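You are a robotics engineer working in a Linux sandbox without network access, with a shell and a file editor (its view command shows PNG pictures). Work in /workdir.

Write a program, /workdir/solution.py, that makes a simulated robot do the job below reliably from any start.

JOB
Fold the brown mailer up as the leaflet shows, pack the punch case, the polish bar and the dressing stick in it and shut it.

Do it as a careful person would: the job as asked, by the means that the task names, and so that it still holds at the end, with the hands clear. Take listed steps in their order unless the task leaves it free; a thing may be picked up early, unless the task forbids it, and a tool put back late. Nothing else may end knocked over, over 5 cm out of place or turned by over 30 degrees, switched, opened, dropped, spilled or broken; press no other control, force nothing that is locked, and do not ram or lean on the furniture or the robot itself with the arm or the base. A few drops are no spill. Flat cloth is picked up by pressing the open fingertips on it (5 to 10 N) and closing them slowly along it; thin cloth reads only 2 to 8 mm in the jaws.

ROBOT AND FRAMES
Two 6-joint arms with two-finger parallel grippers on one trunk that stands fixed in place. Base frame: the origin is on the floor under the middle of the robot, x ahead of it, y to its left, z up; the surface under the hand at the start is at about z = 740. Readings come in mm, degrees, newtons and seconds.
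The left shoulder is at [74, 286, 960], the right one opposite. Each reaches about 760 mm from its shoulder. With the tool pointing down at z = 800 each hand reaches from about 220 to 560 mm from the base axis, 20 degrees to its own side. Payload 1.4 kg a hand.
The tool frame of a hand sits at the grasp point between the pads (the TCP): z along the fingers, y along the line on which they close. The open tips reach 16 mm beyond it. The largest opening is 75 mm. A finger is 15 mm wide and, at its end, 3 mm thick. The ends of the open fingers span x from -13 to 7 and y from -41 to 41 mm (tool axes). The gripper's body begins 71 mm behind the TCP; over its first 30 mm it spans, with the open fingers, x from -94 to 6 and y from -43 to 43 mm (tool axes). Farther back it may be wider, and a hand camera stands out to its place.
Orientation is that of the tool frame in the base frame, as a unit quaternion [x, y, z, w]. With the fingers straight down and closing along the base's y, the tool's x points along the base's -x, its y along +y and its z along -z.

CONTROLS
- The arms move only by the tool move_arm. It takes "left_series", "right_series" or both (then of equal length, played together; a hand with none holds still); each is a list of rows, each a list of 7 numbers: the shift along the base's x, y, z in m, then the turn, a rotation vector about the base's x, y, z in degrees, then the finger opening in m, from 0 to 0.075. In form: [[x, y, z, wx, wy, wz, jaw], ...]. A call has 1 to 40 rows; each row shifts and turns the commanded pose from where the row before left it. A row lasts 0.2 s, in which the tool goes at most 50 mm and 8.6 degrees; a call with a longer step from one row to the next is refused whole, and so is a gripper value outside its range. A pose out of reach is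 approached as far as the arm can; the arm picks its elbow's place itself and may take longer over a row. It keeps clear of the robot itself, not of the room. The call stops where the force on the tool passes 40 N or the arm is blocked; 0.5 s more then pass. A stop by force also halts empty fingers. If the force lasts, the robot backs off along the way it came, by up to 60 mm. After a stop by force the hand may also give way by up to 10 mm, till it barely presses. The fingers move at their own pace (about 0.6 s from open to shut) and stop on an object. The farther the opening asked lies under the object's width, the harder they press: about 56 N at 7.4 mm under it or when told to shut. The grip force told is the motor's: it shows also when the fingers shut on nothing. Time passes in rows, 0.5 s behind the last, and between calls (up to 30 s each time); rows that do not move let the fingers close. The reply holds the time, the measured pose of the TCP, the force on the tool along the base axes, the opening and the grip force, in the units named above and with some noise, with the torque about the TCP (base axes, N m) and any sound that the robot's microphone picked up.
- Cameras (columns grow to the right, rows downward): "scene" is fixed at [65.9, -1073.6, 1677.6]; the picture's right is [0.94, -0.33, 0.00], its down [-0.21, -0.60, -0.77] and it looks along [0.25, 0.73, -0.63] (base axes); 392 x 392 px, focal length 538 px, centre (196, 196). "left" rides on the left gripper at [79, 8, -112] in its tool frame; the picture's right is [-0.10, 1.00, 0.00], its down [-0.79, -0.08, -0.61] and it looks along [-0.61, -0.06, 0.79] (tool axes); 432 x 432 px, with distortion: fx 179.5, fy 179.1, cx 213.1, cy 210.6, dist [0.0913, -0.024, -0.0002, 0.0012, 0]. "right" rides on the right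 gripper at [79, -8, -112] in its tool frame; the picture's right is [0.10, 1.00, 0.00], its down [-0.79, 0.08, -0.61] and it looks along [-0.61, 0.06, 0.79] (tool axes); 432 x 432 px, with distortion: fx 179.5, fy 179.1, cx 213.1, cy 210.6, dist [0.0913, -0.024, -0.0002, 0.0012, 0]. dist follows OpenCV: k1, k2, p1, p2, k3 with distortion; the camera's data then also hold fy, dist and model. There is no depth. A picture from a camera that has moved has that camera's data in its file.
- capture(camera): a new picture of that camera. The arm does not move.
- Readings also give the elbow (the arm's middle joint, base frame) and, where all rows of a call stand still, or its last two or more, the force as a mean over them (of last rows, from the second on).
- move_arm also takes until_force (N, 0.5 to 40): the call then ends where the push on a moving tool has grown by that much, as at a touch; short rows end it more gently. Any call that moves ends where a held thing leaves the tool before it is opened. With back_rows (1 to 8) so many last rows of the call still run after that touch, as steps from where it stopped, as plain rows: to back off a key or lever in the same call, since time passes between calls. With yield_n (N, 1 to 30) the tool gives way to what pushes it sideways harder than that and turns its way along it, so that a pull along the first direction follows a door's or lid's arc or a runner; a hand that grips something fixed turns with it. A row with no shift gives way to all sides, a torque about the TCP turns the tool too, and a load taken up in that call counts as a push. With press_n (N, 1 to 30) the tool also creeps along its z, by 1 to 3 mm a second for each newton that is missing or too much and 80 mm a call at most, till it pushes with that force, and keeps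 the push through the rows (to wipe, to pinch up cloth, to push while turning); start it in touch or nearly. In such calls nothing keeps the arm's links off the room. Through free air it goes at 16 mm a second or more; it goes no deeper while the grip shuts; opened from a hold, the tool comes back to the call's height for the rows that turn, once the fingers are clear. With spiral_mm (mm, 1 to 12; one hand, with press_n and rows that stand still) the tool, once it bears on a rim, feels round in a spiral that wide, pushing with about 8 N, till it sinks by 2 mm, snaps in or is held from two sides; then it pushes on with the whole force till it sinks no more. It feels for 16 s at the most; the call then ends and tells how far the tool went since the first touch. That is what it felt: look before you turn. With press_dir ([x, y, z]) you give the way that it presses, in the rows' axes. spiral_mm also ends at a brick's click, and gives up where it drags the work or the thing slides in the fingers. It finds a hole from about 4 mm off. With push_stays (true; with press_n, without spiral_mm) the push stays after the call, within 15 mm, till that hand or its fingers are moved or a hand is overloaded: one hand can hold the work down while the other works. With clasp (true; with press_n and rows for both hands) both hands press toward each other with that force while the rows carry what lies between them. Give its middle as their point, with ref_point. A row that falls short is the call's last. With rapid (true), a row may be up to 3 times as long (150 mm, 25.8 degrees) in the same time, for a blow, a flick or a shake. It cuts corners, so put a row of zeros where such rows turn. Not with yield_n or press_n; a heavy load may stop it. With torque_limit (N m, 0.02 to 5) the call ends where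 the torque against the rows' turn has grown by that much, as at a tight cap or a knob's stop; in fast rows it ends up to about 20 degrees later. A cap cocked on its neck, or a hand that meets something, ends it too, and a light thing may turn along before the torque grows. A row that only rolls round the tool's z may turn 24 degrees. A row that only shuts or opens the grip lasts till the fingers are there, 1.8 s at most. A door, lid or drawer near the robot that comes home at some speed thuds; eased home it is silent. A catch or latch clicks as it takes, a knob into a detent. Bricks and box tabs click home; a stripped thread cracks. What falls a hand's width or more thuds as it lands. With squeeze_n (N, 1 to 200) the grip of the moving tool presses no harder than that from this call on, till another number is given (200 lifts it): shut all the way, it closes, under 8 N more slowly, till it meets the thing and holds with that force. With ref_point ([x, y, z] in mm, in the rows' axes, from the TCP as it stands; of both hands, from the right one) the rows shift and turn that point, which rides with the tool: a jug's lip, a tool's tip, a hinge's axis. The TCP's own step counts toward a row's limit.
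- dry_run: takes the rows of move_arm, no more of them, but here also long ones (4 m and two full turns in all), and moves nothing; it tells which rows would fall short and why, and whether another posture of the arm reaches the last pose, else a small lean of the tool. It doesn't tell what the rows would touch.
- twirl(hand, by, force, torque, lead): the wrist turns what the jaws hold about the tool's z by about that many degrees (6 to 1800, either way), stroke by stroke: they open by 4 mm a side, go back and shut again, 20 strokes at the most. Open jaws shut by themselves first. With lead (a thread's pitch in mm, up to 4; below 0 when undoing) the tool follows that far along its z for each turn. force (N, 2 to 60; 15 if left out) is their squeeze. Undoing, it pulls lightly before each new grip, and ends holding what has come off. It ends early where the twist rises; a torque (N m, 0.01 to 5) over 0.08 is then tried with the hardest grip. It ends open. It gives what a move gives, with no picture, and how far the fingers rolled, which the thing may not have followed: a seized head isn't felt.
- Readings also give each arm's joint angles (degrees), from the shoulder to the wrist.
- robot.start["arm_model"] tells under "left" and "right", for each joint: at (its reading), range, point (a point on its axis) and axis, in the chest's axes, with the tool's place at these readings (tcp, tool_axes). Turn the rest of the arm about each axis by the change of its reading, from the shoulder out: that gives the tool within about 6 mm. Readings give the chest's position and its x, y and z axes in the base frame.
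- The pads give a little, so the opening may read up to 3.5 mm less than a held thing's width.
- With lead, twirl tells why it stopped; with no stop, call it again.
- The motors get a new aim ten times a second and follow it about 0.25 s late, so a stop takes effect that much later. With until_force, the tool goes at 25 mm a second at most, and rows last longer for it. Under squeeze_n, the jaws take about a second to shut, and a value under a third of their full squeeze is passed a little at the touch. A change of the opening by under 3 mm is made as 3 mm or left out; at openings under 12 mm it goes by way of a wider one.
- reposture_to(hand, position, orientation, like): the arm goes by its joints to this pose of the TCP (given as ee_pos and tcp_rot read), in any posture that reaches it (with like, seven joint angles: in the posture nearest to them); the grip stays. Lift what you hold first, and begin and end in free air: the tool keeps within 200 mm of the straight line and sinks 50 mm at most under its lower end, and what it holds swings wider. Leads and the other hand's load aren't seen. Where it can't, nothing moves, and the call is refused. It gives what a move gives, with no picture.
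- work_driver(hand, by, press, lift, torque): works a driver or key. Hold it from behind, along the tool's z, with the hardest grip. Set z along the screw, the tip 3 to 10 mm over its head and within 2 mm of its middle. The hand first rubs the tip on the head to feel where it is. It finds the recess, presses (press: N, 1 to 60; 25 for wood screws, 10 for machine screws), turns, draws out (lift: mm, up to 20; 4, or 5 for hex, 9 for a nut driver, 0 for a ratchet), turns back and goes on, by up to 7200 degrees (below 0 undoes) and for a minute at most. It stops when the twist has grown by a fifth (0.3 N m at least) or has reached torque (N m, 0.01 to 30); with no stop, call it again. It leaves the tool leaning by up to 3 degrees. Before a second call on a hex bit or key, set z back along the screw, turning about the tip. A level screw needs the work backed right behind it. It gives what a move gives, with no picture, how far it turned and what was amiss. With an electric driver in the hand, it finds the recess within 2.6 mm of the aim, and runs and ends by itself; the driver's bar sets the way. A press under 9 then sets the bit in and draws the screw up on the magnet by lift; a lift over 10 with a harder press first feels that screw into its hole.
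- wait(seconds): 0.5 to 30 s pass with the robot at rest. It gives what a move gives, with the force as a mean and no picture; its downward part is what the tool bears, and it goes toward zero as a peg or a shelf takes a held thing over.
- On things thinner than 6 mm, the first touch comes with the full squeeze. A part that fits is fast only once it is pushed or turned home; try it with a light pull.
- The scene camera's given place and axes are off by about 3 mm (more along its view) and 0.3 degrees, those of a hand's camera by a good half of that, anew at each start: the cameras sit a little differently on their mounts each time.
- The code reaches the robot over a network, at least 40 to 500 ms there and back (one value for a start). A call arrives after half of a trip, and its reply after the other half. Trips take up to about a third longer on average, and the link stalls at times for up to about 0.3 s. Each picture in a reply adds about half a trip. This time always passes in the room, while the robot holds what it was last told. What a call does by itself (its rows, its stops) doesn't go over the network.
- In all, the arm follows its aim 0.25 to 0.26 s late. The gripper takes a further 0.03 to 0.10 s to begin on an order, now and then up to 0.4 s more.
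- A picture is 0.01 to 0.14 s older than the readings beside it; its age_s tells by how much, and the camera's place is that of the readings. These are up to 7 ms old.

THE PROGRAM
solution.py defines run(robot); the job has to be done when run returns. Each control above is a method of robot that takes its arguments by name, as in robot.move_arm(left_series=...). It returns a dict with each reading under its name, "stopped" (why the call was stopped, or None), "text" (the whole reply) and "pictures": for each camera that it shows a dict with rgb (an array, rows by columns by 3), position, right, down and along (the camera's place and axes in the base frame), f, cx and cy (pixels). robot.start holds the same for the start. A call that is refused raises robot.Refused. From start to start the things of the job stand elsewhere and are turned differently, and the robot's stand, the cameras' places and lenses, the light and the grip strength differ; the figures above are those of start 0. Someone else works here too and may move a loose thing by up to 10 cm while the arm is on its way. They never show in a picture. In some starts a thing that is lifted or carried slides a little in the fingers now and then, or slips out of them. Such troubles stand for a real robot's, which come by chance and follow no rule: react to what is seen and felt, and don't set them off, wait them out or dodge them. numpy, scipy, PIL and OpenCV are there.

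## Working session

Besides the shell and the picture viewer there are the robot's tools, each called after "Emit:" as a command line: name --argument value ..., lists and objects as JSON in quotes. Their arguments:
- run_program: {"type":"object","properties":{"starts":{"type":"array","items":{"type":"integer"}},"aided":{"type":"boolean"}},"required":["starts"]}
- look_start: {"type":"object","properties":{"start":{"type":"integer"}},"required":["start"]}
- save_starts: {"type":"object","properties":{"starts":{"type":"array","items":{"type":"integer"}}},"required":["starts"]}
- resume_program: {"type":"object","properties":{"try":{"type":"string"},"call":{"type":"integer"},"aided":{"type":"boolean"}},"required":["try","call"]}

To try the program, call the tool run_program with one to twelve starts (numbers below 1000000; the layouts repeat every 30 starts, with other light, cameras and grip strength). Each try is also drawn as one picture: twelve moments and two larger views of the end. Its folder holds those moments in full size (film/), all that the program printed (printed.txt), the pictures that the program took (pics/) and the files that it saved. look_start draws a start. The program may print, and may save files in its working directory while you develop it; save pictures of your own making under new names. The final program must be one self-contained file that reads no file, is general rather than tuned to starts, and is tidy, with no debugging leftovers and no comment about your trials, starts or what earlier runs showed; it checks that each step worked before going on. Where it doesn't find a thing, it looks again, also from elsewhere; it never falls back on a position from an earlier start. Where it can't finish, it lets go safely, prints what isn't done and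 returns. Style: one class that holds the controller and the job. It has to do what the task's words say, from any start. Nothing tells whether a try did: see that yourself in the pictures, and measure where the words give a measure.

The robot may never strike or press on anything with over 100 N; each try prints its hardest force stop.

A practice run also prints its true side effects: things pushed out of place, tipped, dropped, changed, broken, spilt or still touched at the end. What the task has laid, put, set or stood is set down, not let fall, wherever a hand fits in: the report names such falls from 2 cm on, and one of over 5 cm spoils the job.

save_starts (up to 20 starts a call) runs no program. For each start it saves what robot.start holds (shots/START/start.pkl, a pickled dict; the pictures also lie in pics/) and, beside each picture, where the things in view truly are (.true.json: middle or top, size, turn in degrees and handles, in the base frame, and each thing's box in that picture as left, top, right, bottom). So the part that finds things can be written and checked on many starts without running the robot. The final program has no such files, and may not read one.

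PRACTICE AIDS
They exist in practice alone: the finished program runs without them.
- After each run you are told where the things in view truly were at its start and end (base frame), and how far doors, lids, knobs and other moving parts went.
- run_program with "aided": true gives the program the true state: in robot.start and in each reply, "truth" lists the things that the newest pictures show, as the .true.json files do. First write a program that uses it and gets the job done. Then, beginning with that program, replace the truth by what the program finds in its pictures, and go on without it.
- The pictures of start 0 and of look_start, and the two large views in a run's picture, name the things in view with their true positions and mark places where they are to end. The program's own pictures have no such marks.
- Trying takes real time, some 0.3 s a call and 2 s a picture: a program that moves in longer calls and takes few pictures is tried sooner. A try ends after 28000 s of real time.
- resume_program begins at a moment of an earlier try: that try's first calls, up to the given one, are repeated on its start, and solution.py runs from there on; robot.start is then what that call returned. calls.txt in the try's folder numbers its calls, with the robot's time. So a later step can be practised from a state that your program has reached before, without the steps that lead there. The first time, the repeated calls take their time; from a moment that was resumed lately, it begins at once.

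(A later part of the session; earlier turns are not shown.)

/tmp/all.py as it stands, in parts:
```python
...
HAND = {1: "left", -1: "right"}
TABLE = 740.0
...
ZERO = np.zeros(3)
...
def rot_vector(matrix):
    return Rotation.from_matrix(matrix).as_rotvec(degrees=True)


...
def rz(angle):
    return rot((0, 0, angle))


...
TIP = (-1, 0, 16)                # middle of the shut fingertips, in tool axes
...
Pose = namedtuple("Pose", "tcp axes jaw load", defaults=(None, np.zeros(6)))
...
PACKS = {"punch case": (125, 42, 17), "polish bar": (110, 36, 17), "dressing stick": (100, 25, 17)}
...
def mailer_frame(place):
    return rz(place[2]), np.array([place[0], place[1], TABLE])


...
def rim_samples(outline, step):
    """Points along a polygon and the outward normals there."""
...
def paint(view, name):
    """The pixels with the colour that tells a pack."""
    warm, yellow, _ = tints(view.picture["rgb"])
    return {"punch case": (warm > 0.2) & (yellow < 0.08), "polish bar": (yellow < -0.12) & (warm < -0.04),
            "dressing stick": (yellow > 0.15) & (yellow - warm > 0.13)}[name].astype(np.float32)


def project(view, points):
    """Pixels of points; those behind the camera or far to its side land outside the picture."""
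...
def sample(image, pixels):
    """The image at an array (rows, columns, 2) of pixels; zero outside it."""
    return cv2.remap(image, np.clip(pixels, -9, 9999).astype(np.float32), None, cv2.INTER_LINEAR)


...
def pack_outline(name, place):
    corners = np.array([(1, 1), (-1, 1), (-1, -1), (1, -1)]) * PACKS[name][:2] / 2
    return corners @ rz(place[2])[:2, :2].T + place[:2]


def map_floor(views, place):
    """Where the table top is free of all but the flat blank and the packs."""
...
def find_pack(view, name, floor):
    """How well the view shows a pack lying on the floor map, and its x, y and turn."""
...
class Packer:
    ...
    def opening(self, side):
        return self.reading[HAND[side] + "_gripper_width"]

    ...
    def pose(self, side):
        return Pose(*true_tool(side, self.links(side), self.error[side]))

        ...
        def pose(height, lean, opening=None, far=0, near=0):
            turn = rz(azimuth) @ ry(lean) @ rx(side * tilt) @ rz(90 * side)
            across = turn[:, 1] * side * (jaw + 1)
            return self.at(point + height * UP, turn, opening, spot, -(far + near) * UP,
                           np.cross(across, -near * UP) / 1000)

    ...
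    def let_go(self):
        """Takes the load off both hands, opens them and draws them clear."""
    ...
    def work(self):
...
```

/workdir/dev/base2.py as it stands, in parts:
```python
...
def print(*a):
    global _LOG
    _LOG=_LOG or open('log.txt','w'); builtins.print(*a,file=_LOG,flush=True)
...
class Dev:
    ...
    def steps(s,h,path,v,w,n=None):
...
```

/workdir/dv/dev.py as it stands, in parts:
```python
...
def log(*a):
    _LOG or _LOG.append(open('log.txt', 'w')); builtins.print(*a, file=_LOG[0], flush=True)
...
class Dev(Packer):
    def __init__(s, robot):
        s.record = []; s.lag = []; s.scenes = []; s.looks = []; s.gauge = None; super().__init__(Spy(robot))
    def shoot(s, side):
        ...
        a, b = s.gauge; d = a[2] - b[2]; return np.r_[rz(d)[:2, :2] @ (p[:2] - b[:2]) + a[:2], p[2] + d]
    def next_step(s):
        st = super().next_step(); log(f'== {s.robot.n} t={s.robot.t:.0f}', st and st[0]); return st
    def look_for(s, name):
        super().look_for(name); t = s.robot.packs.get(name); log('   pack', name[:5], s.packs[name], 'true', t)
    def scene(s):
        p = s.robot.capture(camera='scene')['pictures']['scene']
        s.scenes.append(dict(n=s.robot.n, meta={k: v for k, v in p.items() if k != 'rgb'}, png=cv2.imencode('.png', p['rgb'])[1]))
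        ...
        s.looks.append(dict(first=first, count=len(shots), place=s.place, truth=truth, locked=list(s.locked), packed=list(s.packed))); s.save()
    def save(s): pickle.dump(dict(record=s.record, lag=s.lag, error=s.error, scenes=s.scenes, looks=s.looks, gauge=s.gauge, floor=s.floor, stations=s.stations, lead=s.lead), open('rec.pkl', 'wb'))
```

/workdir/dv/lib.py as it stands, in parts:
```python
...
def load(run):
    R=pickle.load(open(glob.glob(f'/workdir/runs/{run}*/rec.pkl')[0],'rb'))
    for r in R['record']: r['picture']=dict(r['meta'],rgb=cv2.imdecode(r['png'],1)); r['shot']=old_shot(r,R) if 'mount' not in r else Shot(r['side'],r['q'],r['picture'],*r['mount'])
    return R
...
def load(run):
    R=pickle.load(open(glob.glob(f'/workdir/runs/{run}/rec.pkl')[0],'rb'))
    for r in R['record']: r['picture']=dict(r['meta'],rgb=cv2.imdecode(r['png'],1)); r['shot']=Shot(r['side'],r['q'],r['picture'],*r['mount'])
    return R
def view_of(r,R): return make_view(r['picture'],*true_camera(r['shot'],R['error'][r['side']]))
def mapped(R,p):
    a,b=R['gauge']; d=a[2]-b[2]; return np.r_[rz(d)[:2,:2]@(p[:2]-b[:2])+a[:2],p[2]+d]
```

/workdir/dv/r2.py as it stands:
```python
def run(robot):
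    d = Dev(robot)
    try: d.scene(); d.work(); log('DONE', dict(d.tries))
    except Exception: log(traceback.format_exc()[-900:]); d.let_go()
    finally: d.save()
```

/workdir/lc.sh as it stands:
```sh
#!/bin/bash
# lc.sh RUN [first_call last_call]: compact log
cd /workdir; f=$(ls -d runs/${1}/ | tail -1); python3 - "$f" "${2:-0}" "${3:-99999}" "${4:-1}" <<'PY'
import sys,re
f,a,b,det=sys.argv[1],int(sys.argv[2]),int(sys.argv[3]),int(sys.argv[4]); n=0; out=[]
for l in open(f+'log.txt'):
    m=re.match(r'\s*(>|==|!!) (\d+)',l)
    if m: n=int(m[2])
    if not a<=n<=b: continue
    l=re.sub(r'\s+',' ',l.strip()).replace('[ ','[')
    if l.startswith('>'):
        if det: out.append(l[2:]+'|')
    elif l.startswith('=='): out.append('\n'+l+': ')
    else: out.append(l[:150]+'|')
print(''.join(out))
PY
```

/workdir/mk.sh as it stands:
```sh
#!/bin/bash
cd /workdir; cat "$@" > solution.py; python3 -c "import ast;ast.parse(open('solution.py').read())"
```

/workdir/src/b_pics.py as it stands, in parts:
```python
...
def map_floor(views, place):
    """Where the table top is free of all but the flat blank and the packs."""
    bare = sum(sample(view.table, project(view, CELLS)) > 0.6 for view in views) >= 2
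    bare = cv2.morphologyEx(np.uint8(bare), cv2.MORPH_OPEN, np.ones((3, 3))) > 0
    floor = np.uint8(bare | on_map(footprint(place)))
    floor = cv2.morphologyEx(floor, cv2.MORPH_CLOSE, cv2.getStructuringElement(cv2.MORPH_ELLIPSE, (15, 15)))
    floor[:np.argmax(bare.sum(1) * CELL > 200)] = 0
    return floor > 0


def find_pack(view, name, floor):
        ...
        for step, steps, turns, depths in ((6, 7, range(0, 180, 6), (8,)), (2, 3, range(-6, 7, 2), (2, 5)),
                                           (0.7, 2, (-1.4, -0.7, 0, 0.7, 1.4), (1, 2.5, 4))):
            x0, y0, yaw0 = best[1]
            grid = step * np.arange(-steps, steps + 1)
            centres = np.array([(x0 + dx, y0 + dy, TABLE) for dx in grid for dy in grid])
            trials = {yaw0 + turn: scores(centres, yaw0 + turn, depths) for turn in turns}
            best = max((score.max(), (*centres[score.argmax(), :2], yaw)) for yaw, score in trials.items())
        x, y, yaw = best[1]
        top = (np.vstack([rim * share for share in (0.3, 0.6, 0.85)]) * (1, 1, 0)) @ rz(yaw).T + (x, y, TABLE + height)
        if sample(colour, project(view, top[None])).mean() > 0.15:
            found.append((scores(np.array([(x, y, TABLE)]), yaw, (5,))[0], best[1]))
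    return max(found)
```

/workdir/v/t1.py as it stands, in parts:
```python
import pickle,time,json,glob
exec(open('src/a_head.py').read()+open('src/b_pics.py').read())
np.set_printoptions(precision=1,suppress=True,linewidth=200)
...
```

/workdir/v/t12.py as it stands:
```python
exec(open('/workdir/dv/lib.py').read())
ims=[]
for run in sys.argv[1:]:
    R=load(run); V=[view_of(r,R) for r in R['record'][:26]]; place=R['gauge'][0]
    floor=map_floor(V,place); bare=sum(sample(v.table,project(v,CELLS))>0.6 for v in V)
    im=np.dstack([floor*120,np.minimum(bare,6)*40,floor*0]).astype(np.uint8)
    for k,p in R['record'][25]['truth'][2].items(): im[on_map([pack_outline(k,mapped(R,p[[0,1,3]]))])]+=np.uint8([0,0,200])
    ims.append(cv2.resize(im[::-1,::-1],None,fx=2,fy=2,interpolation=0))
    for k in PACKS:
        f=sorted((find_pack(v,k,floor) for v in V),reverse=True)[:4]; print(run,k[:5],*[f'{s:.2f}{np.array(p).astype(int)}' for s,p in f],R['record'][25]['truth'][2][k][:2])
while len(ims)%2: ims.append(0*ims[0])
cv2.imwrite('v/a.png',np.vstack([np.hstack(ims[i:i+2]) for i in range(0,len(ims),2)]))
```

View /workdir/v/a.png

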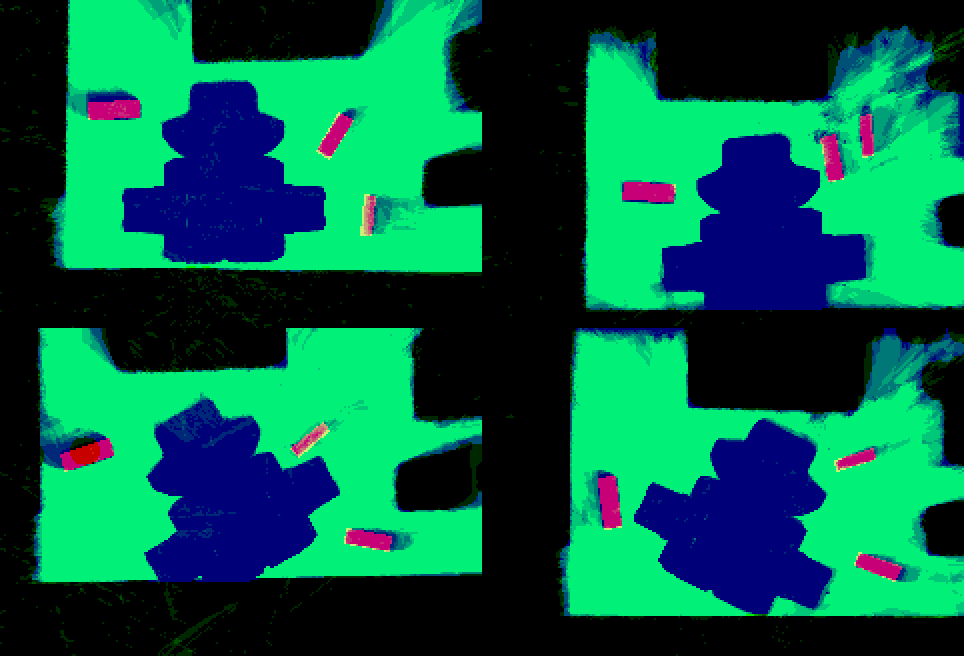

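```bash
cd /workdir && cat > v/t13.py <<'EOF'
exec(open('/workdir/dv/lib.py').read())
R=load(sys.argv[1]); name=sys.argv[2]; V=[view_of(r,R) for r in R['record'][:26]]; floor=map_floor(V,R['gauge'][0]); ims=[]
for i in map(int,sys.argv[3:]):
    r=R['record'][i]; v=view_of(r,R); s,p=find_pack(v,name,floor); print(i,r['n'],r['where'][-2:],s,np.array(p),r['truth'][2][name])
    im=r['picture']['rgb'].copy(); im2=np.dstack([paint(v,name),v.table,v.card])*255
    t=mapped(R,r['truth'][2][name][[0,1,3]])
    for q,c in ((np.array(p),(255,255,0)),(t,(255,255,255))):
        cv2.polylines(im2,[project(v,np.c_[pack_outline(name,q),[TABLE+17]*4]).astype(np.int32)],True,c)
    ims.append(np.vstack([im[::-1,::-1],im2.astype(np.uint8)[::-1,::-1]])[:,:,::-1])
cv2.imwrite('v/a.png',np.hstack(ims))
EOF
python3 v/t13.py 073_start27 "punch case" 31 32 33; ./lc.sh 073_start20 0 140 0
```

```text
31 53 ['look_for', 'look_for'] 0.0 [0 0 0] [620. 321. 748.  93.   0.]
32 55 ['look_for', 'look_for'] 0.0 [0 0 0] [620. 321. 748.  93.   0.]
33 57 ['look_for', 'look_for'] 0.0 [0 0 0] [620. 321. 748.  93.   0.]
cal True [240.8 -101.4 3.7] [243. -102. 4.]|pack punch [415.8 185.7 88. ] true [418. 185. 748. -93. 0.]|pack polis [500.5 -272.2 10. ] true [504. -272. 748. -170. 0.]|pack dress [556.5 -356.7 4.7] true [561. -359. 748. -176. 0.]|
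== 47 t=79 slide the punch case: !! 72 ['right hand out of reach, approached as far as the arm can: row 3 (row 3: joint 4 at its end (1 is at the shoul']|look [240.7 -101.5 3.9] off truth [-0.2 -0.1 0.1] moved [-0.2 -0.1 0.1]|
== 83 t=132 slide the dressing stick: pack dress [529.2 -353.9 4. ] true [534. -356. 748. -176. 0.]|look [240.8 -101.7 3.9] off truth [-0.1 -0.3 0.1] moved [0.1 -0.1 0. ]|
== 101 t=156 slide the polish bar: pack polis [369.1 -366. -1.3] true [373. -368. 748. 178. 0.]|look [240.7 -101.8 3.9] off truth [-0.1 -0.3 0.1] moved [-0.1 -0.1 -0. ]|
== 119 t=181 slide the blank to where I crease the front wall: look [309.7 -50. 18.2] off truth [-1.4 0.7 0.4] moved [-17.3 -10. -3.8]|
== 134 t=206 slide the blank to where I crease the front wall: look [324.2 -40.9 21.2] off truth [-0.9 0.9 0.5] moved [-2.8 -0.9 -0.8]|
```

View /workdir/v/a.png

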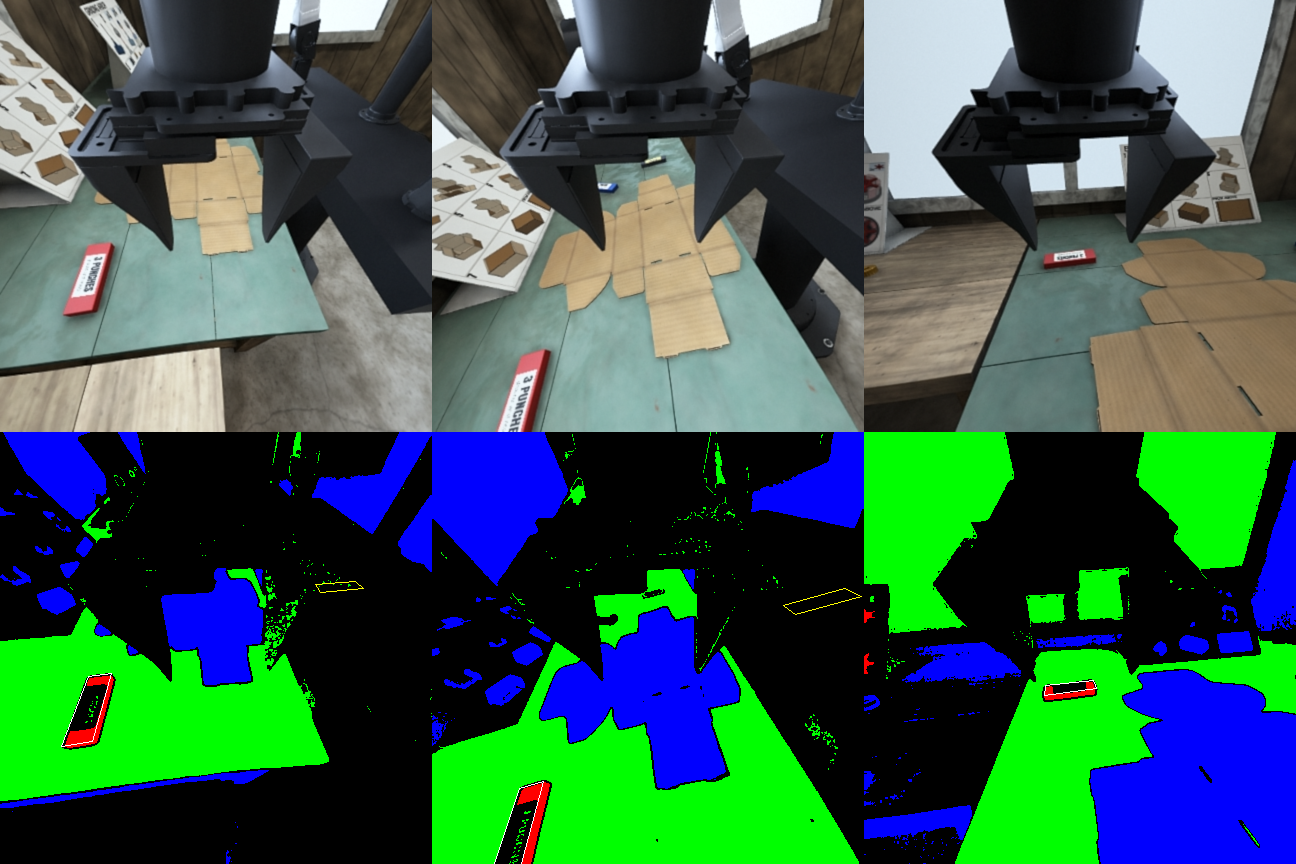

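```bash
cd /workdir && cat > v/t14.py <<'EOF'
exec(open('/workdir/dv/lib.py').read())
for run in sys.argv[1:]:
  R=load(run)
  for name in PACKS:
    rim=rim_samples(pack_outline(name,ZERO),8)[0]; out=[]
    for r in R['record'][26:44]:
        if 'look_for' not in r['where']: continue
        v=view_of(r,R); x,y,yaw=mapped(R,r['truth'][2][name][[0,1,3]]); c=paint(v,name)
        g=np.stack(np.meshgrid(np.linspace(-.48,.48,21)*PACKS[name][0],np.linspace(-.45,.45,7)*PACKS[name][1],[0]),-1).reshape(-1,3)
        a=[sample(c,project(v,(P@rz(yaw).T+(x,y,TABLE+17))[None])).mean() for P in (np.vstack([rim*s for s in (.3,.6,.85)])*(1,1,0),g)]
        if max(a)>0.03: out.append(f'{a[0]:.2f}/{a[1]:.2f}')
    print(run,name,*out)
EOF
python3 v/t14.py 073_start27 073_start20 073_start7 073_start2; ./lc.sh 073_start7 | cut -c1-420 | head -40
```

```text
073_start27 punch case 0.06/0.15 0.12/0.27 0.05/0.14 0.10/0.24 0.06/0.12
073_start27 polish bar 0.10/0.15 0.07/0.18 0.17/0.33 0.14/0.28 0.18/0.32 0.05/0.14 0.12/0.17
073_start27 dressing stick 0.65/0.42 0.55/0.38 0.58/0.39 0.71/0.46
073_start20 punch case 0.16/0.31 0.16/0.31 0.05/0.13 0.15/0.27 0.13/0.22 0.13/0.22 0.13/0.29 0.07/0.16
073_start20 polish bar 0.11/0.25 0.28/0.47 0.23/0.33 0.09/0.19 0.19/0.40 0.26/0.47 0.21/0.36 0.17/0.33
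073_start20 dressing stick 0.38/0.30 0.34/0.29 0.41/0.33 0.19/0.15 0.33/0.25
073_start7 punch case 0.17/0.31 0.29/0.48
073_start7 polish bar 0.27/0.49 0.28/0.50
073_start7 dressing stick 0.37/0.27 0.70/0.48
073_start2 punch case 0.34/0.57 0.27/0.39 0.31/0.55
073_start2 polish bar 0.15/0.33
073_start2 dressing stick 0.48/0.38 0.61/0.43
0 m=[411 -13 28]|cal True [408. -3.3 29.1] [411. -13. 28.]|pack punch [579.6 387.9 108.7] true [592. 372. 748. -73. 0.]|pack polis [369. -317.2 79.3] true [364. -326. 748. 78. 0.]|pack dress [614.8 -173.2 131.3] true [617. -187. 748. -50. 0.]|
== 47 t=95 slide the punch case: pack punch [524.5 358.7 107.4] true [534. 344. 748. -75. 0.]|look [408.7 -3.1 29. ] off truth [0.7 0.1 -0. ] moved [0.7 0.1 -0. ]|
== 65 t=126 slide the polish bar: pack polis [375.2 -391.6 76. ] true [369. -401. 748. 75. 0.]|look [408.5 -3. 29.1] off truth [0.5 0.2 -0. ] moved [-0.2 0.1 0. ]|
== 83 t=155 slide the dressing stick: !! 87 ['stopped in row 4 (right hand): the force on the tool passed its limit at 40 N (the readings are from after the']|look [408.5 -3. 29. ] off truth [0.5 0.2 -0. ] moved [0. 0. -0.]|
== 100 t=183 slide the dressing stick: 104 m=[402 -14 24]|pack dress [538. -359.3 128.6] true [535. -371. 748. -51. 0.]|look [399.9 -4. 25. ] off truth [0.9 0.4 -0. ] moved [-8.5 -1. -4. ]|
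== 118 t=214 slide the blank to where I crease the front wall: 122 m=[409 -44 22]|look [406.9 -34.1 22.8] off truth [0.3 0.2 -0.3] moved [1.9 5.9 0.8]|
== 133 t=242 crease the front wall: 142 front=9|143 front=32|144 front=9|look [405.7 -34.7 22.8] off truth [1.1 0.7 -0.3] moved [-1.2 -0.6 0. ]|
== 156 t=284 raise the front wall: 159 front=4 m=[400 -51 20]|165 front=1|170 front=7|look [397.7 -40.8 20.9] off truth [1. 0.6 -0.2] moved [-7.9 -6.2 -1.9]|
== 188 t=342 raise the front wall: 191 front=2 m=[391 -57 18]|204 front=6|look [389.7 -46.8 19.1] off truth [0.9 0.8 0. ] moved [-8. -6. -1.8]|
== 221 t=402 slide the blank to where I crease the front wall: 225 m=[404 -51 20]|look [402.8 -41. 21.3] off truth [1.1 0.4 0.2] moved [-2.2 -1. -0.7]|
== 236 t=430 crease the front wall: 244 front=13|245 front=36|246 front=12|look [400.3 -42. 21.2] off truth [0.6 0.4 0.1] moved [-2.5 -1. -0.1]|
== 258 t=470 raise the front wall: 261 m=[395 -56 19]|274 front=92|275 front=58|look [394.1 -46.4 20.1] off truth [1.2 0.2 0. ] moved [-6.2 -4.3 -1.1]|
== 291 t=530 raise the front wall: 294 front=52|306 front=65|307 front=92|308 front=135|309 lfrea=-4 rfrea=-4|311 front=145 lfrea=-17 rfrea=-17|312 front=117 lfrea=-6 rfrea=-6|313 front=84 m=[405 -53 20]|look [403.3 -42.6 21.5] off truth [0.6 0.7 0.4] moved [9.3 3.7 1.4]|
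== 324 t=588 slide the blank to where I raise the back wall: 328 m=[376 -54 9]|look [374.3 -44.4 10.5] off truth [0.5 0.5 0.4] moved [19.3 0.6 6.5]|
== 339 t=617 slide the blank to where I raise the back wall: 343 m=[367 -53 6]|look [366.1 -43.9 7.3] off truth [1.3 0.1 0.2] moved [11.1 1.1 3.3]|
== 354 t=645 raise the back wall: 362 back=7 rbaea=6|363 back=3 rbaea=1|look [368.8 -43.9 8.2] off truth [2. 0.1 0.1] moved [2.7 -0. 0.9]|
== 376 t=690 raise the back wall: 385 back=9 m=[371 -53 7]|386 back=60|389 back=54 lbaea=5|!! 389 ['stopped in row 2 (right hand): the held thing left the tool; the commanded pose is now the measured one']|390 m=[369 -54 9]|391 back=57 m=[368 -52 7]|392 lwi=3 m=[367 -48 6]|393 back=149 lbaea=-36 lwi=-27|394 back=86 lbaea=-6 lwi=-7 m=[382 -55 14]|395 back=80|397 rbaea=-11|look [381. -45.8 15.1] off truth [1.2 -0. 0. ]
== 407 t=759 slide the blank to where I fold the left ears in: 411 lbaea=-9 m=[395 -17 4]|look [393.3 -7.9 5.4] off truth [1.3 -0.3 0.4] moved [3.3 -7.9 5.4]|
== 422 t=786 slide the blank to where I fold the left ears in: 426 m=[398 -12 2]|look [395.7 -2. 3. ] off truth [0.7 0.5 -0. ] moved [5.7 -2. 3. ]|
== 437 t=811 fold the left ears in: 438 back=76|447 back=63 lbaea=138|449 lbaea=75|452 front=80 lfrea=164|454 lfrea=90|look [395.4 -1.5 3.1] off truth [0.5 1. 0. ] moved [-0.3 0.5 0. ]|
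== 467 t=876 fold the right ears in: 476 back=60 rbaea=-8 m=[402 -8 5]|482 front=71 rfrea=172|484 rfrea=96|look [399.1 2.1 6.3] off truth [0.2 0.5 0.2] moved [3.6 3.5 3.2]|
== 497 t=941 slide the blank to where I raise the back wall: 501 m=[378 -38 5]|look [375.5 -28.1 6.3] off truth [0.1 0.8 0.2] moved [20.5 16.9 2.3]|
== 512 t=968 slide the blank to where I raise the back wall: 516 m=[371 -46 5]|look [368.3 -36.5 5.9] off truth [-0.3 0.5 -0.1] moved [13.3 8.5 1.9]|
== 527 t=994 raise the back wall: 530 back=64|look [367.9 -37.4 6. ] off truth [0.2 0.6 -0. ] moved [-0.4 -0.9 0.1]|
== 543 t=1020 slide the blank to where I fold the right ears in: 547 m=[390 -20 1]|look [387.5 -10.5 2.6] off truth [0.4 0.1 0.5] moved [-2.5 -10.5 2.6]|
== 558 t=1046 fold the right ears in: 566 back=58 m=[395 -16 5]|look [391.9 -6. 6.4] off truth [-0.2 0.5 0.3] moved [4.4 4.5 3.8]|
== 582 t=1094 slide the blank to where I raise the back wall: 586 m=[377 -41 5]|look [374.5 -31.1 6.2] off truth [0. 0.8 0.2] moved [19.5 13.9 2.2]|
== 597 t=1121 slide the blank to where I raise the back wall: Traceback (most recent call last):|File "solution.py", line 1475, in run|try: d.scene(); d.work(); log('DONE', dict(d.tries))|~~~~~~^^|File "solution.py", line 1396, in work|raise RuntimeError(f"I cannot {what}")|RuntimeError: I cannot slide the blank to where I raise the back wall||
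```

```bash
cd /workdir && grep -n "^def " dev/ops*.py | cut -c1-150; sed -n '/^def front_wall/,/^def /p' dev/ops2.py dev/ops3.py | head -50
```

```text
dev/ops.py:2:def drag(d,h,x,y,yaw,spot=(0,0)):
dev/ops.py:14:def pinch(d,h,H,az,L,top,tilt=0,roll=90,g=3,look=(),flat=True,keep=False,sq=10,fa=16):
dev/ops.py:28:def hold(d,h,x,y,N=14,lean=35):
dev/ops.py:33:def wingpose(s,th,psi,w,beta,l=62,r=42,j=None,F=0,off=0):
dev/ops.py:40:def side_wall(d,h,crease=True,fin=200,seq2=([(30,25,44),(55,28,46),(75,30,48)],[(90,35,51),(95,48,54)],[(95,60,56),(95,72,58)],[(92,84,5
dev/ops2.py:1:def park(s): return at([-40,s*290,190],rx(-s*10))
dev/ops2.py:3:def back_off(d,h,dist,j=None):
dev/ops2.py:5:def holder(d,s,x,y,N=14,R=None):
dev/ops2.py:10:def back_wall(d,top=152):
dev/ops2.py:22:def back_press(d,top,W):
dev/ops2.py:33:def drag3(d,x,y,yaw,Y=205,N=6,X=0,hy=-45):
dev/ops2.py:48:def front_wall(d,top=152,y=-68):
dev/ops3.py:1:def WM(t): return 0.0052*(0.4*t+8)+np.interp(t,[137,143,155],[0,0.25,0.5])
dev/ops3.py:2:def back_wall(d,top=148):
dev/ops3.py:21:def inside_holder(d,s,N=15,x=-12,y=36):
dev/ops3.py:27:def ear(d,s,w,top=153):
dev/ops3.py:42:def roll(d,s,free,X=8,lb=33,seq2=([(30,25,44),(55,28,46),(75,30,48)],[(90,35,51),(95,48,54)],[(95,60,56),(95,72,58)],[(92,84,58),(90,90
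dev/ops3.py:67:def click(d,s,X=10):
dev/ops3.py:77:def upright(d,s,w,th):
dev/ops4.py:1:def pack(d,h,name,x,z,lb,again=True):
dev/ops4.py:20:def tuck_grip(d,s,t=0,l=0,j=None,out=0,m=0):
dev/ops4.py:23:def hold_tuck(d,s):
dev/ops4.py:25:def drop_tuck(d,s,t=0,l=0):
dev/ops4.py:27:def wing(d,s,top=162):
dev/ops4.py:39:def pin(d,n,A,pt,R,Fn=0,Ft=0,off=0):
dev/ops4.py:42:def shut(d,k=0.0046,bend=True):
dev/ops5.py:1:def wall_holder(d,s,N=12):
dev/ops5.py:5:def shut(d,Y=-25,r2=48,r1=42):
def front_wall(d,top=152,y=-68):
    d.travel(right=at([-97,y,110],rz(-90),75),left=at([20,110,130],rx(-25),0))
    P=pinch(d,'right',(-59,y),0,72.5,30,0,roll=-90)
    d.go(right=[P(12,b) for b in (20,5)],quiet=True)
    def H(t,r,off=0,Fr=0,Ft=0,dep=9,j=75,Fz=0):
        u=ry(t)@[-1,0,0]; n=ry(t)@[0,0,1]; f=(-1,-j/2,16-dep)
        return at(np.array([-59,y,1.5])+r*u+(off-1.5)*n,rz(-90),j,f,[(Ft*n-Fr*u+[0,0,-Fz],f)])
    M=lambda t:0.0052*(0.4*t+8)
    d.go(right=H(11,80),v=10,quiet=True); free=holder(d,1,28,-5,20,rx(-38))
    d.settle('right'); d.go(right=H(11,72.5,Fr=4),v=4,hold=1); d.angles('left','hook')
    a=11
    for b in (30,60,85):
        d.A['fw']=b; d.go(right=[H(t,72.5,Fr=np.interp(t,[40,80],[4,0]),Ft=M(t)/0.0725,dep=np.interp(t,[60,85],[9,14]),j=np.interp(t,[60,85],[75,28])) for t in np.linspace(a,b,6)[1:]]); a=b
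    for b in (110,135):
        d.A['fw']=b; d.go(right=[H(t,59,Ft=M(t)/0.059,dep=0,j=28) for t in np.linspace(a,b,5)[1:]]); a=b
    d.go(right=H(137,59,Ft=1,Fz=7,dep=0,j=28),n=3); free(); track(d,d.angles('left','free'))
    for b,F in ((145,11),(top,16)):
        d.go(right=H(b,59,Ft=1,Fz=F,dep=0,j=28),n=3,hold=1)
    d.go(right=[H(t,59,Fz=np.interp(t,[83,152],[0,7]),dep=0,j=28) for t in np.linspace(top,125,5)])
    d.go(right=[H(t,59,dep=0,j=28) for t in (110,95,85)],v=30,quiet=True)
    d.go(right=H(85,130,dep=0,j=28),quiet=True); d.A.update(fw=83,lfe=-10,rfe=-10); track(d,d.angles('left','done'))
def WM(t): return 0.0052*(0.4*t+8)+np.interp(t,[137,143,155],[0,0.25,0.5])
```

```bash
cd /workdir && python3 - <<'EOF'
s=open('dv/dev.py').read()
s=s.replace('''    def next_step(s):
        st = super().next_step();''','''    KEEP = 'error aim sent trend trim clicks place angles packs packed locked lead stations floor tries gauge'.split()
    def snapshot(s):
        d = {k: getattr(s, k) for k in s.KEEP}; d['aim'] = {h: tuple(p) for h, p in s.aim.items()}; r = s.robot
        s.states[r.n] = pickle.dumps((d, (r.n, r.place, r.angles, r.packs)))
    def restore(s, blob):
        import base64, zlib
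        d, (r) = pickle.loads(zlib.decompress(base64.b64decode(blob))); s.__dict__.update(d); s.aim = {h: Pose(*p) for h, p in s.aim.items()}
        s.robot.n, s.robot.place, s.robot.angles, s.robot.packs = r; s.get_ready = lambda: None
    def play(s, steps, squeeze=None):
        st = [f for f in traceback.extract_stack()[:-1] if f.name not in ('move', 'travel', 'play', 'work', '<lambda>', 'both', 'run')]
        try: super().play(steps, squeeze)
        finally:
            back = rz(-s.place[2]); out = []
            for h in steps:
                p, a = s.pose(h), steps[h][-1]; tip = lambda p: back @ (p.tcp + p.axes @ TIP - mailer_frame(s.place)[1])
                out.append(f"{HAND[h][0]} at{tip(a).round().astype(int)} e{tip(p) - tip(a)} r{(back @ rot_vector(p.axes @ a.axes.T)).round().astype(int)} F{(back @ s.reading[HAND[h] + '_force']).round().astype(int)} j{s.opening(h):.0f}")
            s.moves.write(re.sub(r'\\[ ', '[', re.sub(' +', ' ', f"{s.robot.n} {st[-1].name}:{st[-1].lineno} " + ' '.join(out))) + '\\n'); s.moves.flush()
    def next_step(s):
        s.snapshot(); st = super().next_step();''')
s=s.replace("s.gauge = None;","s.gauge = None; s.states = {}; s.moves = open('moves.txt', 'w');").replace("lead=s.lead), open(","lead=s.lead, states=s.states), open(")
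open('dv/dev.py','w').write(s)
open('dv/r2.py','w').write('''def run(robot):
    d = Dev(robot)
    try:
        if 'STATE' in globals(): d.restore(STATE)
        else: d.scene()
        job(d); log('DONE', dict(d.tries))
    except Exception: log(traceback.format_exc()[-300:]); d.let_go()
    finally: d.save()
def job(d): d.work()
''')
open('res.sh','w').write('''#!/bin/bash
# res.sh RUN CALL [extra files]: build for resume_program
cd /workdir; python3 -c "
import pickle,zlib,base64
R=pickle.load(open('runs/$1/rec.pkl','rb')); print('STATE =',repr(base64.b64encode(zlib.compress(R['states'][$2])).decode()))" > v/state.py
./mk.sh src/*.py dv/dev.py dv/r2.py v/state.py "${@:3}"
''')
open('mv.sh','w').write('''#!/bin/bash
# mv.sh RUN a b: moves and truth changes between two calls
cd /workdir; (cat runs/$1/moves.txt; grep -E '^ +(>|!!)' runs/$1/log.txt | sed -E 's/^ +(>|!!) ([0-9]+)/\\2   =>/' | cut -c1-120) | awk -v a=$2 -v b=$3 '$1>=a && $1<=b' | sort -s -n -k1,1
''')
s=open('src/b_pics.py').read()
s=s.replace('''        top = (np.vstack([rim * share for share in (0.3, 0.6, 0.85)]) * (1, 1, 0)) @ rz(yaw).T + (x, y, TABLE + height)
        if sample(colour, project(view, top[None])).mean() > 0.15:''','''        top = np.mgrid[-0.48:0.48:21j, -0.45:0.45:7j, 1:2].T[0] * PACKS[name] @ rz(yaw).T + (x, y, TABLE)
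        if sample(colour, project(view, top)).mean() > 0.1:''').replace("cv2.MORPH_ELLIPSE, (15, 15)","cv2.MORPH_ELLIPSE, (19, 19)")
open('src/b_pics.py','w').write(s)
EOF
chmod +x res.sh mv.sh; python3 v/t12.py 073_start27 073_start7; ./lc.sh 073_start20 134 300 | cut -c1-330; sed -n 84,88p runs/073_start7/calls.txt; ls runs/073_start7/film
```

```text
073_start27 punch 1.00[620 316  92] 0.94[622 317  93] 0.70[618 317  90] 0.67[623 309  92] [620. 321.]
073_start27 polis 1.00[ 557 -234  148] 0.93[ 556 -234  148] 0.89[ 558 -236  148] 0.83[ 557 -234  148] [ 560. -230.]
073_start27 dress 0.90[ 357 -315  174] 0.88[ 359 -317  172] 0.83[ 358 -316  174] 0.77[ 357 -317  174] [ 361. -315.]
073_start7 punch 0.90[578 387 110] 0.64[577 383 108] 0.62[ 503 -408    3] 0.52[585 381 107] [592. 372.]
073_start7 polis 1.00[ 368 -315   79] 1.00[ 369 -317   79] 0.98[ 365 -321   78] 0.94[ 368 -316   79] [ 364. -326.]
073_start7 dress 0.82[ 609 -160  134] 0.80[ 624 -188  130] 0.76[ 614 -165  132] 0.74[ 617 -173  130] [ 617. -187.]

== 134 t=206 slide the blank to where I crease the front wall: 138 m=[327 -42 21]|look [324.2 -40.9 21.2] off truth [-0.9 0.9 0.5] moved [-2.8 -0.9 -0.8]|
== 149 t=230 crease the front wall: 157 front=9|158 front=32|159 front=9|look [323.5 -41.2 21.1] off truth [-0.6 0.6 0.3] moved [-0.7 -0.3 -0.1]|
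== 171 t=265 raise the front wall: 174 front=4 m=[319 -47 19]|181 front=0|187 front=6|look [315.8 -46.1 19.5] off truth [-1.3 0.6 0.8] moved [-7.7 -4.9 -1.5]|
== 204 t=316 raise the front wall: 207 front=1 m=[309 -54 17]|218 front=6|look [305.6 -53.4 17.1] off truth [-1.4 0.3 0.3] moved [-10.2 -7.3 -2.5]|
== 235 t=365 slide the blank to where I crease the front wall: 239 m=[327 -43 21]|look [323.6 -41.8 21. ] off truth [-1.5 1. 0.2] moved [-3.4 -1.8 -1. ]|
== 250 t=389 crease the front wall: !! 256 ["right hand out of reach, approached as far as the arm can: row 6 (row 6: the arm would meet the robot's body; "]|257 front=2|!! 257 ["right hand out of reach, approached as far as the arm can: row 1 (row 1: the arm would meet the robot's body; "]|258 front=33|259 front=5 m=[308 -52 21
== 271 t=421 slide the blank to where I raise the front wall: !! 273 ['stopped in row 3 (right hand): the force on the tool passed its limit at 40 N (the readings are from after the']|look [300.8 -58.2 21. ] off truth [-1.2 0.5 0.2] moved [0.1 -0.8 0.1]|
== 288 t=446 slide the blank to where I raise the front wall: 292 m=[329 -44 22]|look [325.7 -43.1 22.3] off truth [-1.4 0.7 0.6] moved [-1.3 -3.1 0.3]|
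84 157.7 s move_arm
85 159.0 s move_arm
86 161.6 s move_arm
87 163.2 s move_arm
88 165.1 s move_arm
00_0s.png
01_44s.png
02_122s.png
03_180s.png
04_260s.png
05_390s.png
06_546s.png
07_633s.png
08_747s.png
09_864s.png
10_1008s.png
11_1121s.png
```

```bash
cd /workdir && python3 - <<'EOF'
s=open('dv/dev.py').read()
s=s.replace("st and st[0]); return st","st and st[0])\n        return None if st and (any(w in st[0] for w in s.STOP) or s.tries[st[0]] >= s.LIMIT) else st")
s=s.replace("    KEEP = ","    STOP, LIMIT = (), 9\n    KEEP = ")
open('dv/dev.py','w').write(s)
open('v/j.py','w').write('''def job(d):
    d.EXTRA = []; d.STOP = ('back wall',); d.LIMIT = 1; d.work()
''')
EOF
./mk.sh src/*.py dv/dev.py dv/r2.py v/j.py
```

```text
(no output)
```

Emit:
run_program --starts '[27,7]' --aided true

```text
start 27: the program ran to its end; ended at 155 s after 88 calls; force stops 0; side effects: none; picture: runs/074_start27/film.png
truly, at the start (base frame, mm): brown mailer middle [372.0, 45.0, 741.0], turned -89.0 degrees; punch case middle [620.0, 321.0, 748.0], turned 93.0 degrees; brown mailer inside top [376.0, 45.0, 743.0], turned -89.0 degrees; polish bar middle [560.0, -230.0, 748.0], turned 149.0 degrees; dressing stick middle [361.0, -315.0, 748.0], turned -6.0 degrees; brown mailer right inner wall middle [376.0, -169.0, 741.0], turned to 0.0 degrees (shut 90.0, open 0.0); brown mailer right wall top middle [375.0, -130.0, 741.0], turned to 0.0 degrees (shut 90.0, open 0.0); brown mailer right outer wall middle [375.0, -90.0, 741.0], turned to -0.0 degrees (shut 90.0, open 0.0); brown mailer left front ear middle [276.0, 165.0, 741.0], turned to -0.0 degrees (shut 90.0, open 0.0); brown mailer left outer wall middle [370.0, 180.0, 741.0], turned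 to -0.0 degrees (shut 90.0, open 0.0); brown mailer right back ear middle [469.0, -75.0, 741.0], turned to 0.0 degrees (shut 90.0, open 0.0); brown mailer front wall middle [277.0, 43.0, 741.0], turned to -0.0 degrees (shut 90.0, open 0.0); brown mailer right front ear middle [280.0, -78.0, 741.0], turned to -0.0 degrees (shut 90.0, open 0.0); brown mailer left wall top middle [370.0, 220.0, 741.0], turned to 0.0 degrees (shut 90.0, open 0.0); brown mailer left inner wall middle [369.0, 259.0, 741.0], turned to 0.0 degrees (shut 90.0, open 0.0); brown mailer left back ear middle [465.0, 168.0, 741.0], turned to 0.0 degrees (shut 90.0, open 0.0)
truly, at the end (base frame, mm): brown mailer middle [380.0, 43.0, 742.0], turned -106.0 degrees; punch case middle [533.0, 350.0, 748.0], turned 97.0 degrees; brown mailer inside top [384.0, 42.0, 743.0], turned -106.0 degrees; polish bar middle [538.0, -333.0, 748.0], turned 137.0 degrees; dressing stick middle [367.0, -350.0, 748.0], turned -11.0 degrees; brown mailer left front ear middle [324.0, 186.0, 742.0], turned to 0.0 degrees (shut 90.0, open 0.0); brown mailer right inner wall middle [319.0, -163.0, 742.0], turned to 0.1 degrees (shut 90.0, open 0.0); brown mailer left outer wall middle [418.0, 172.0, 742.0], turned to 0.0 degrees (shut 90.0, open 0.0); brown mailer left wall top middle [429.0, 210.0, 742.0], turned to -0.1 degrees (shut 90.0, open 0.0); brown mailer right wall top middle [331.0, -125.0, 742.0], turned to -0.1 degrees (shut 90.0, open 0.0); brown mailer left inner wall middle [440.0, 248.0, 742.0], turned to 0.1 degrees (shut 90.0, open 0.0); brown mailer right outer wall middle [342.0, -87.0, 742.0], turned to 0.0 degrees (shut 90.0, open 0.0); brown mailer right back ear middle [436.0, -100.0, 742.0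], turned to 0.0 degrees (shut 90.0, open 0.0); brown mailer front wall middle [289.0, 70.0, 742.0], turned to 0.1 degrees (shut 90.0, open 0.0); brown mailer left back ear middle [504.0, 133.0, 742.0], turned to 0.0 degrees (shut 90.0, open 0.0); brown mailer right lid wing middle [529.0, -120.0, 742.0], turned to 0.0 degrees (shut 90.0, open 0.0)
truly, parts that move: brown mailer right inner wall turns from 90 (shut) to 0 (open) degrees: 0 at the start, 0 to 0.1 on the way, 0.1 at the end; brown mailer right wall top turns from 90 (shut) to 0 (open) degrees: 0 at the start, -0.1 to 0 on the way, -0.1 at the end; brown mailer right outer wall turns from 90 (shut) to 0 (open) degrees: -0 at the start, -0 to -0 on the way, 0 at the end; brown mailer left front ear turns from 90 (shut) to 0 (open) degrees: -0 at the start, -0 to -0 on the way, 0 at the end; brown mailer left outer wall turns from 90 (shut) to 0 (open) degrees: -0 at the start, -0 to -0 on the way, 0 at the end; brown mailer right back ear turns from 90 (shut) to 0 (open) degrees: 0 at the start, 0 to 0 on the way, 0 at the end; brown mailer front wall turns from 90 (shut) to 0 (open) degrees: -0 at the start, -0 to 0.1 on the way, 0.1 at the end; brown mailer right front ear turns from 90 (shut) to 0 (open) degrees: -0 at the start, -0 to -0 on the way, 0 at the end

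start 7: the program ran to its end; ended at 144 s after 80 calls; force stops 0; side effects: none; picture: runs/074_start7/film.png
truly, at the start (base frame, mm): brown mailer middle [411.0, -13.0, 741.0], turned -62.0 degrees; punch case middle [592.0, 372.0, 748.0], turned -73.0 degrees; brown mailer inside top [414.0, -12.0, 743.0], turned -62.0 degrees; polish bar middle [364.0, -326.0, 748.0], turned 78.0 degrees; dressing stick middle [617.0, -187.0, 748.0], turned -50.0 degrees; brown mailer left outer wall middle [348.0, 106.0, 741.0], turned to -0.0 degrees (shut 90.0, open 0.0); brown mailer left wall top middle [329.0, 141.0, 741.0], turned to 0.0 degrees (shut 90.0, open 0.0); brown mailer left inner wall middle [311.0, 176.0, 741.0], turned to 0.0 degrees (shut 90.0, open 0.0); brown mailer left front ear middle [271.0, 50.0, 741.0], turned to -0.0 degrees (shut 90.0, open 0.0); brown mailer left back ear middle [437.0, 138.0, 741.0], turned to 0.0 degrees (shut 90.0, open 0.0); brown mailer right front ear middle [384.0, -165.0, 741.0], turned to -0.0 degrees (shut 90.0, open 0.0); brown mailer front wall middle [327.0, -58.0, 741.0], turned to -0.0 degrees (shut 90.0, open 0.0); brown mailer back wall middle [495.0, 31.0, 741.0], turned to -0.0 degrees (shut 90.0, open 0.0); brown mailer left lid wing middle [525.0, 176.0, 741.0], turned to 0.0 degrees (shut 90.0, open 0.0); brown mailer right wall top middle [493.0, -168.0, 741.0], turned to 0.0 degrees (shut 90.0, open 0.0); brown mailer right outer wall middle [474.0, -133.0, 741.0], turned to -0.0 degrees (shut 90.0, open 0.0)
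truly, at the end (base frame, mm): brown mailer middle [411.0, -13.0, 741.0], turned -62.0 degrees; punch case middle [534.0, 346.0, 748.0], turned -75.0 degrees; brown mailer inside top [414.0, -12.0, 743.0], turned -62.0 degrees; polish bar middle [369.0, -401.0, 748.0], turned 75.0 degrees; dressing stick middle [615.0, -191.0, 748.0], turned -50.0 degrees; brown mailer right front ear middle [384.0, -165.0, 741.0], turned to -0.0 degrees (shut 90.0, open 0.0); brown mailer left inner wall middle [311.0, 176.0, 741.0], turned to 0.0 degrees (shut 90.0, open 0.0); brown mailer left wall top middle [329.0, 141.0, 741.0], turned to 0.0 degrees (shut 90.0, open 0.0); brown mailer left back ear middle [437.0, 138.0, 741.0], turned to 0.0 degrees (shut 90.0, open 0.0); brown mailer left outer wall middle [348.0, 106.0, 741.0], turned to -0.0 degrees (shut 90.0, open 0.0); brown mailer right outer wall middle [474.0, -133.0, 741.0], turned to -0.0 degrees (shut 90.0, open 0.0); brown mailer right wall top middle [493.0, -168.0, 741.0], turned to 0.0 degrees (shut 90.0, open 0.0); brown mailer right inner wall middle [511.0, -203.0, 741.0], turned to 0.0 degrees (shut 90.0, open 0.0); brown mailer left lid wing middle [525.0, 176.0, 741.0], turned to 0.0 degrees (shut 90.0, open 0.0); brown mailer front wall middle [327.0, -58.0, 741.0], turned to -0.0 degrees (shut 90.0, open 0.0); brown mailer left front ear middle [271.0, 50.0, 741.0], turned to -0.0 degrees (shut 90.0, open 0.0)
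truly, parts that move: brown mailer left outer wall turns from 90 (shut) to 0 (open) degrees: -0 at the start, -0 to -0 on the way, -0 at the end; brown mailer left wall top turns from 90 (shut) to 0 (open) degrees: 0 at the start, 0 to 0 on the way, 0 at the end; brown mailer left inner wall turns from 90 (shut) to 0 (open) degrees: 0 at the start, 0 to 0 on the way, 0 at the end; brown mailer left front ear turns from 90 (shut) to 0 (open) degrees: -0 at the start, -0 to -0 on the way, -0 at the end; brown mailer left back ear turns from 90 (shut) to 0 (open) degrees: 0 at the start, 0 to 0 on the way, 0 at the end; brown mailer right front ear turns from 90 (shut) to 0 (open) degrees: -0 at the start, -0 to -0 on the way, -0 at the end; brown mailer front wall turns from 90 (shut) to 0 (open) degrees: -0 at the start, -0 to -0 on the way, -0 at the end; brown mailer back wall turns from 90 (shut) to 0 (open) degrees: -0 at the start, -0 to -0 on the way, -0 at the end
```

```bash
cd /workdir; ./lc.sh 074_start27 0 999 0 | cut -c1-200; ./mv.sh 074_start27 40 200 | grep -v withdraw | tail -48
```

```text
cal True [373. 42.4 0.5] [372. 45. 1.]|pack punch [620.8 315.8 92.7] true [620. 321. 748. 93. 0.]|pack polis [557. -234.2 148. ] true [560. -230. 748. 149. 0.]|pack dress [358.2 -316.7 174.7] true [36
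== 47 t=86 slide the punch case: pack punch [536.3 347. 96.7] true [533. 350. 748. 97. 0.]|look [373.6 42.2 0.5] off truth [0.6 -0.2 -0.1] moved [0.6 -0.2 -0.1]|
== 58 t=103 slide the polish bar: pack polis [533.9 -336.5 136. ] true [538. -333. 748. 137. 0.]|look [373.9 42.4 0.5] off truth [0.9 0.1 -0. ] moved [0.3 0.3 0. ]|
== 69 t=121 slide the dressing stick: pack dress [363.8 -352.5 168.7] true [367. -350. 748. -11. 0.]|look [373.5 42.4 0.5] off truth [0.5 0. -0. ] moved [-0.4 -0.1 -0. ]|
== 80 t=136 slide the blank to where I crease the front wall: look [380.3 40.1 -16.8] off truth [-0.7 -0.2 -0.3] moved [-4.7 0.1 5.2]|
== 88 t=153 slide the blank to where I crease the front wall: DONE {'slide the punch case': 1, 'slide the polish bar': 1, 'slide the dressing stick': 1, 'slide the blank to where I crease the front wa
42 look_for:791 l at[209 270 106] e[0.5 1.7 -0.1] r[0 0 0] F[-2 0 1] j75 r at[-5 -232 190] e[-0.2 -0.8 -1.2] r[0 0 0] F[2 0 1] j0
44 look_for:791 r at[166 -281 120] e[0.3 -0.3 -1.9] r[0 0 0] F[-2 0 1] j75 l at[-2 148 190] e[-0.1 -0.7 -1.9] r[0 0 0] F[2 1 -1] j0
46 look_for:791 r at[12 -359 130] e[-0.8 -0.1 -2. ] r[0 0 0] F[4 0 0] j75 l at[-2 148 190] e[-0.2 -0.8 -1.9] r[0 0 0] F[2 1 0] j0
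48 slide_pack:1254 l at[222 271 81] e[-2.1 1.8 -0.2] r[0 0 0] F[-10 -2 -1] j0
49 slide_pack:1255 l at[255 271 31] e[-2.3 1.4 -0.9] r[0 0 0] F[4 -1 0] j0
50 slide_pack:1256 l at[255 271 19] e[-5.5 2.8 -1.9] r[0 1 0] F[5 -1 8] j0
51 slide_pack:1257 l at[170 302 18] e[-6.3 2.6 -2. ] r[1 1 0] F[4 -1 6] j0
52 slide_pack:1258 l at[154 300 86] e[0.6 1.1 1.1] r[1 0 0] F[6 1 -1] j0
53 look_for:791 l at[160 301 124] e[-3.1 1.8 -3.6] r[0 1 0] F[3 0 -1] j75 r at[-5 -232 190] e[-1.3 -1.4 -0.2] r[0 0 0] F[2 -1 1] j0
59 slide_pack:1254 r at[168 -280 86] e[-0.5 -1.3 -0.4] r[0 0 0] F[-10 -1 0] j0
60 slide_pack:1255 r at[186 -277 30] e[0.6 -0.5 -1.6] r[0 0 0] F[-9 -1 1] j0
61 slide_pack:1256 r at[186 -277 18] e[-1.7 -4.4 -3.7] r[-1 1 0] F[-3 2 6] j0
62 slide_pack:1257 r at[163 -379 18] e[-3.1 -4.9 -4.3] r[-1 1 0] F[3 3 6] j0
63 slide_pack:1258 r at[147 -378 86] e[2.9 -0.6 -2.1] r[0 0 0] F[6 0 0] j0
64 look_for:791 r at[154 -378 124] e[2.3 -0.5 -1.4] r[0 0 0] F[1 -1 -1] j75 l at[-2 148 190] e[-0.6 -1.2 -0.8] r[0 0 0] F[2 1 0] j0
70 slide_pack:1254 r at[-14 -359 87] e[-4.4 -0.1 -2.5] r[0 1 0] F[-6 1 0] j0
71 slide_pack:1255 r at[-14 -359 29] e[-1.5 -1.6 -0.8] r[0 0 0] F[1 1 1] j0
72 slide_pack:1256 r at[-14 -359 17] e[-2. -3.9 -3.4] r[0 0 0] F[-3 3 5] j0
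73 slide_pack:1257 r at[-12 -393 17] e[1.7 -7.7 -3.6] r[-2 0 1] F[-2 2 4] j0
74 slide_pack:1258 r at[-13 -393 87] e[1.9 -4. -0. ] r[-1 0 0] F[3 0 -3] j0
75 look_for:791 r at[11 -397 130] e[-1.1 -0.2 -1.8] r[0 0 0] F[0 1 -2] j75 l at[-3 148 190] e[-1.1 -1.4 -0.9] r[0 0 0] F[1 1 0] j0
81 slide_to:893 l at[-14 209 110] e[0.3 1.5 -1.2] r[0 0 0] F[-1 0 2] j0 r at[-14 -209 110] e[0.8 -0.3 -1.2] r[0 0 0] F[0 0 0] j0
82 slide_to:894 l at[-14 209 14] e[-1.8 0.7 -0.2] r[0 0 0] F[0 -1 3] j0 r at[-14 -209 14] e[0.5 -0.8 -2.3] r[0 0 0] F[0 0 2] j0
83 slide_to:895 l at[-14 209 2] e[-2.1 0.1 0.2] r[0 0 0] F[-1 1 9] j0 r at[-14 -209 2] e[-0.4 -2. -1.5] r[0 0 0] F[-1 1 7] j0
84 slide_to:897 l at[79 197 110] e[1.7 0.8 -0. ] r[0 0 0] F[-1 0 -2] j0 r at[-82 -190 110] e[0.9 -0.5 0.4] r[0 0 0] F[5 3 -1] j0
84   => m=[380  43 -16]
```

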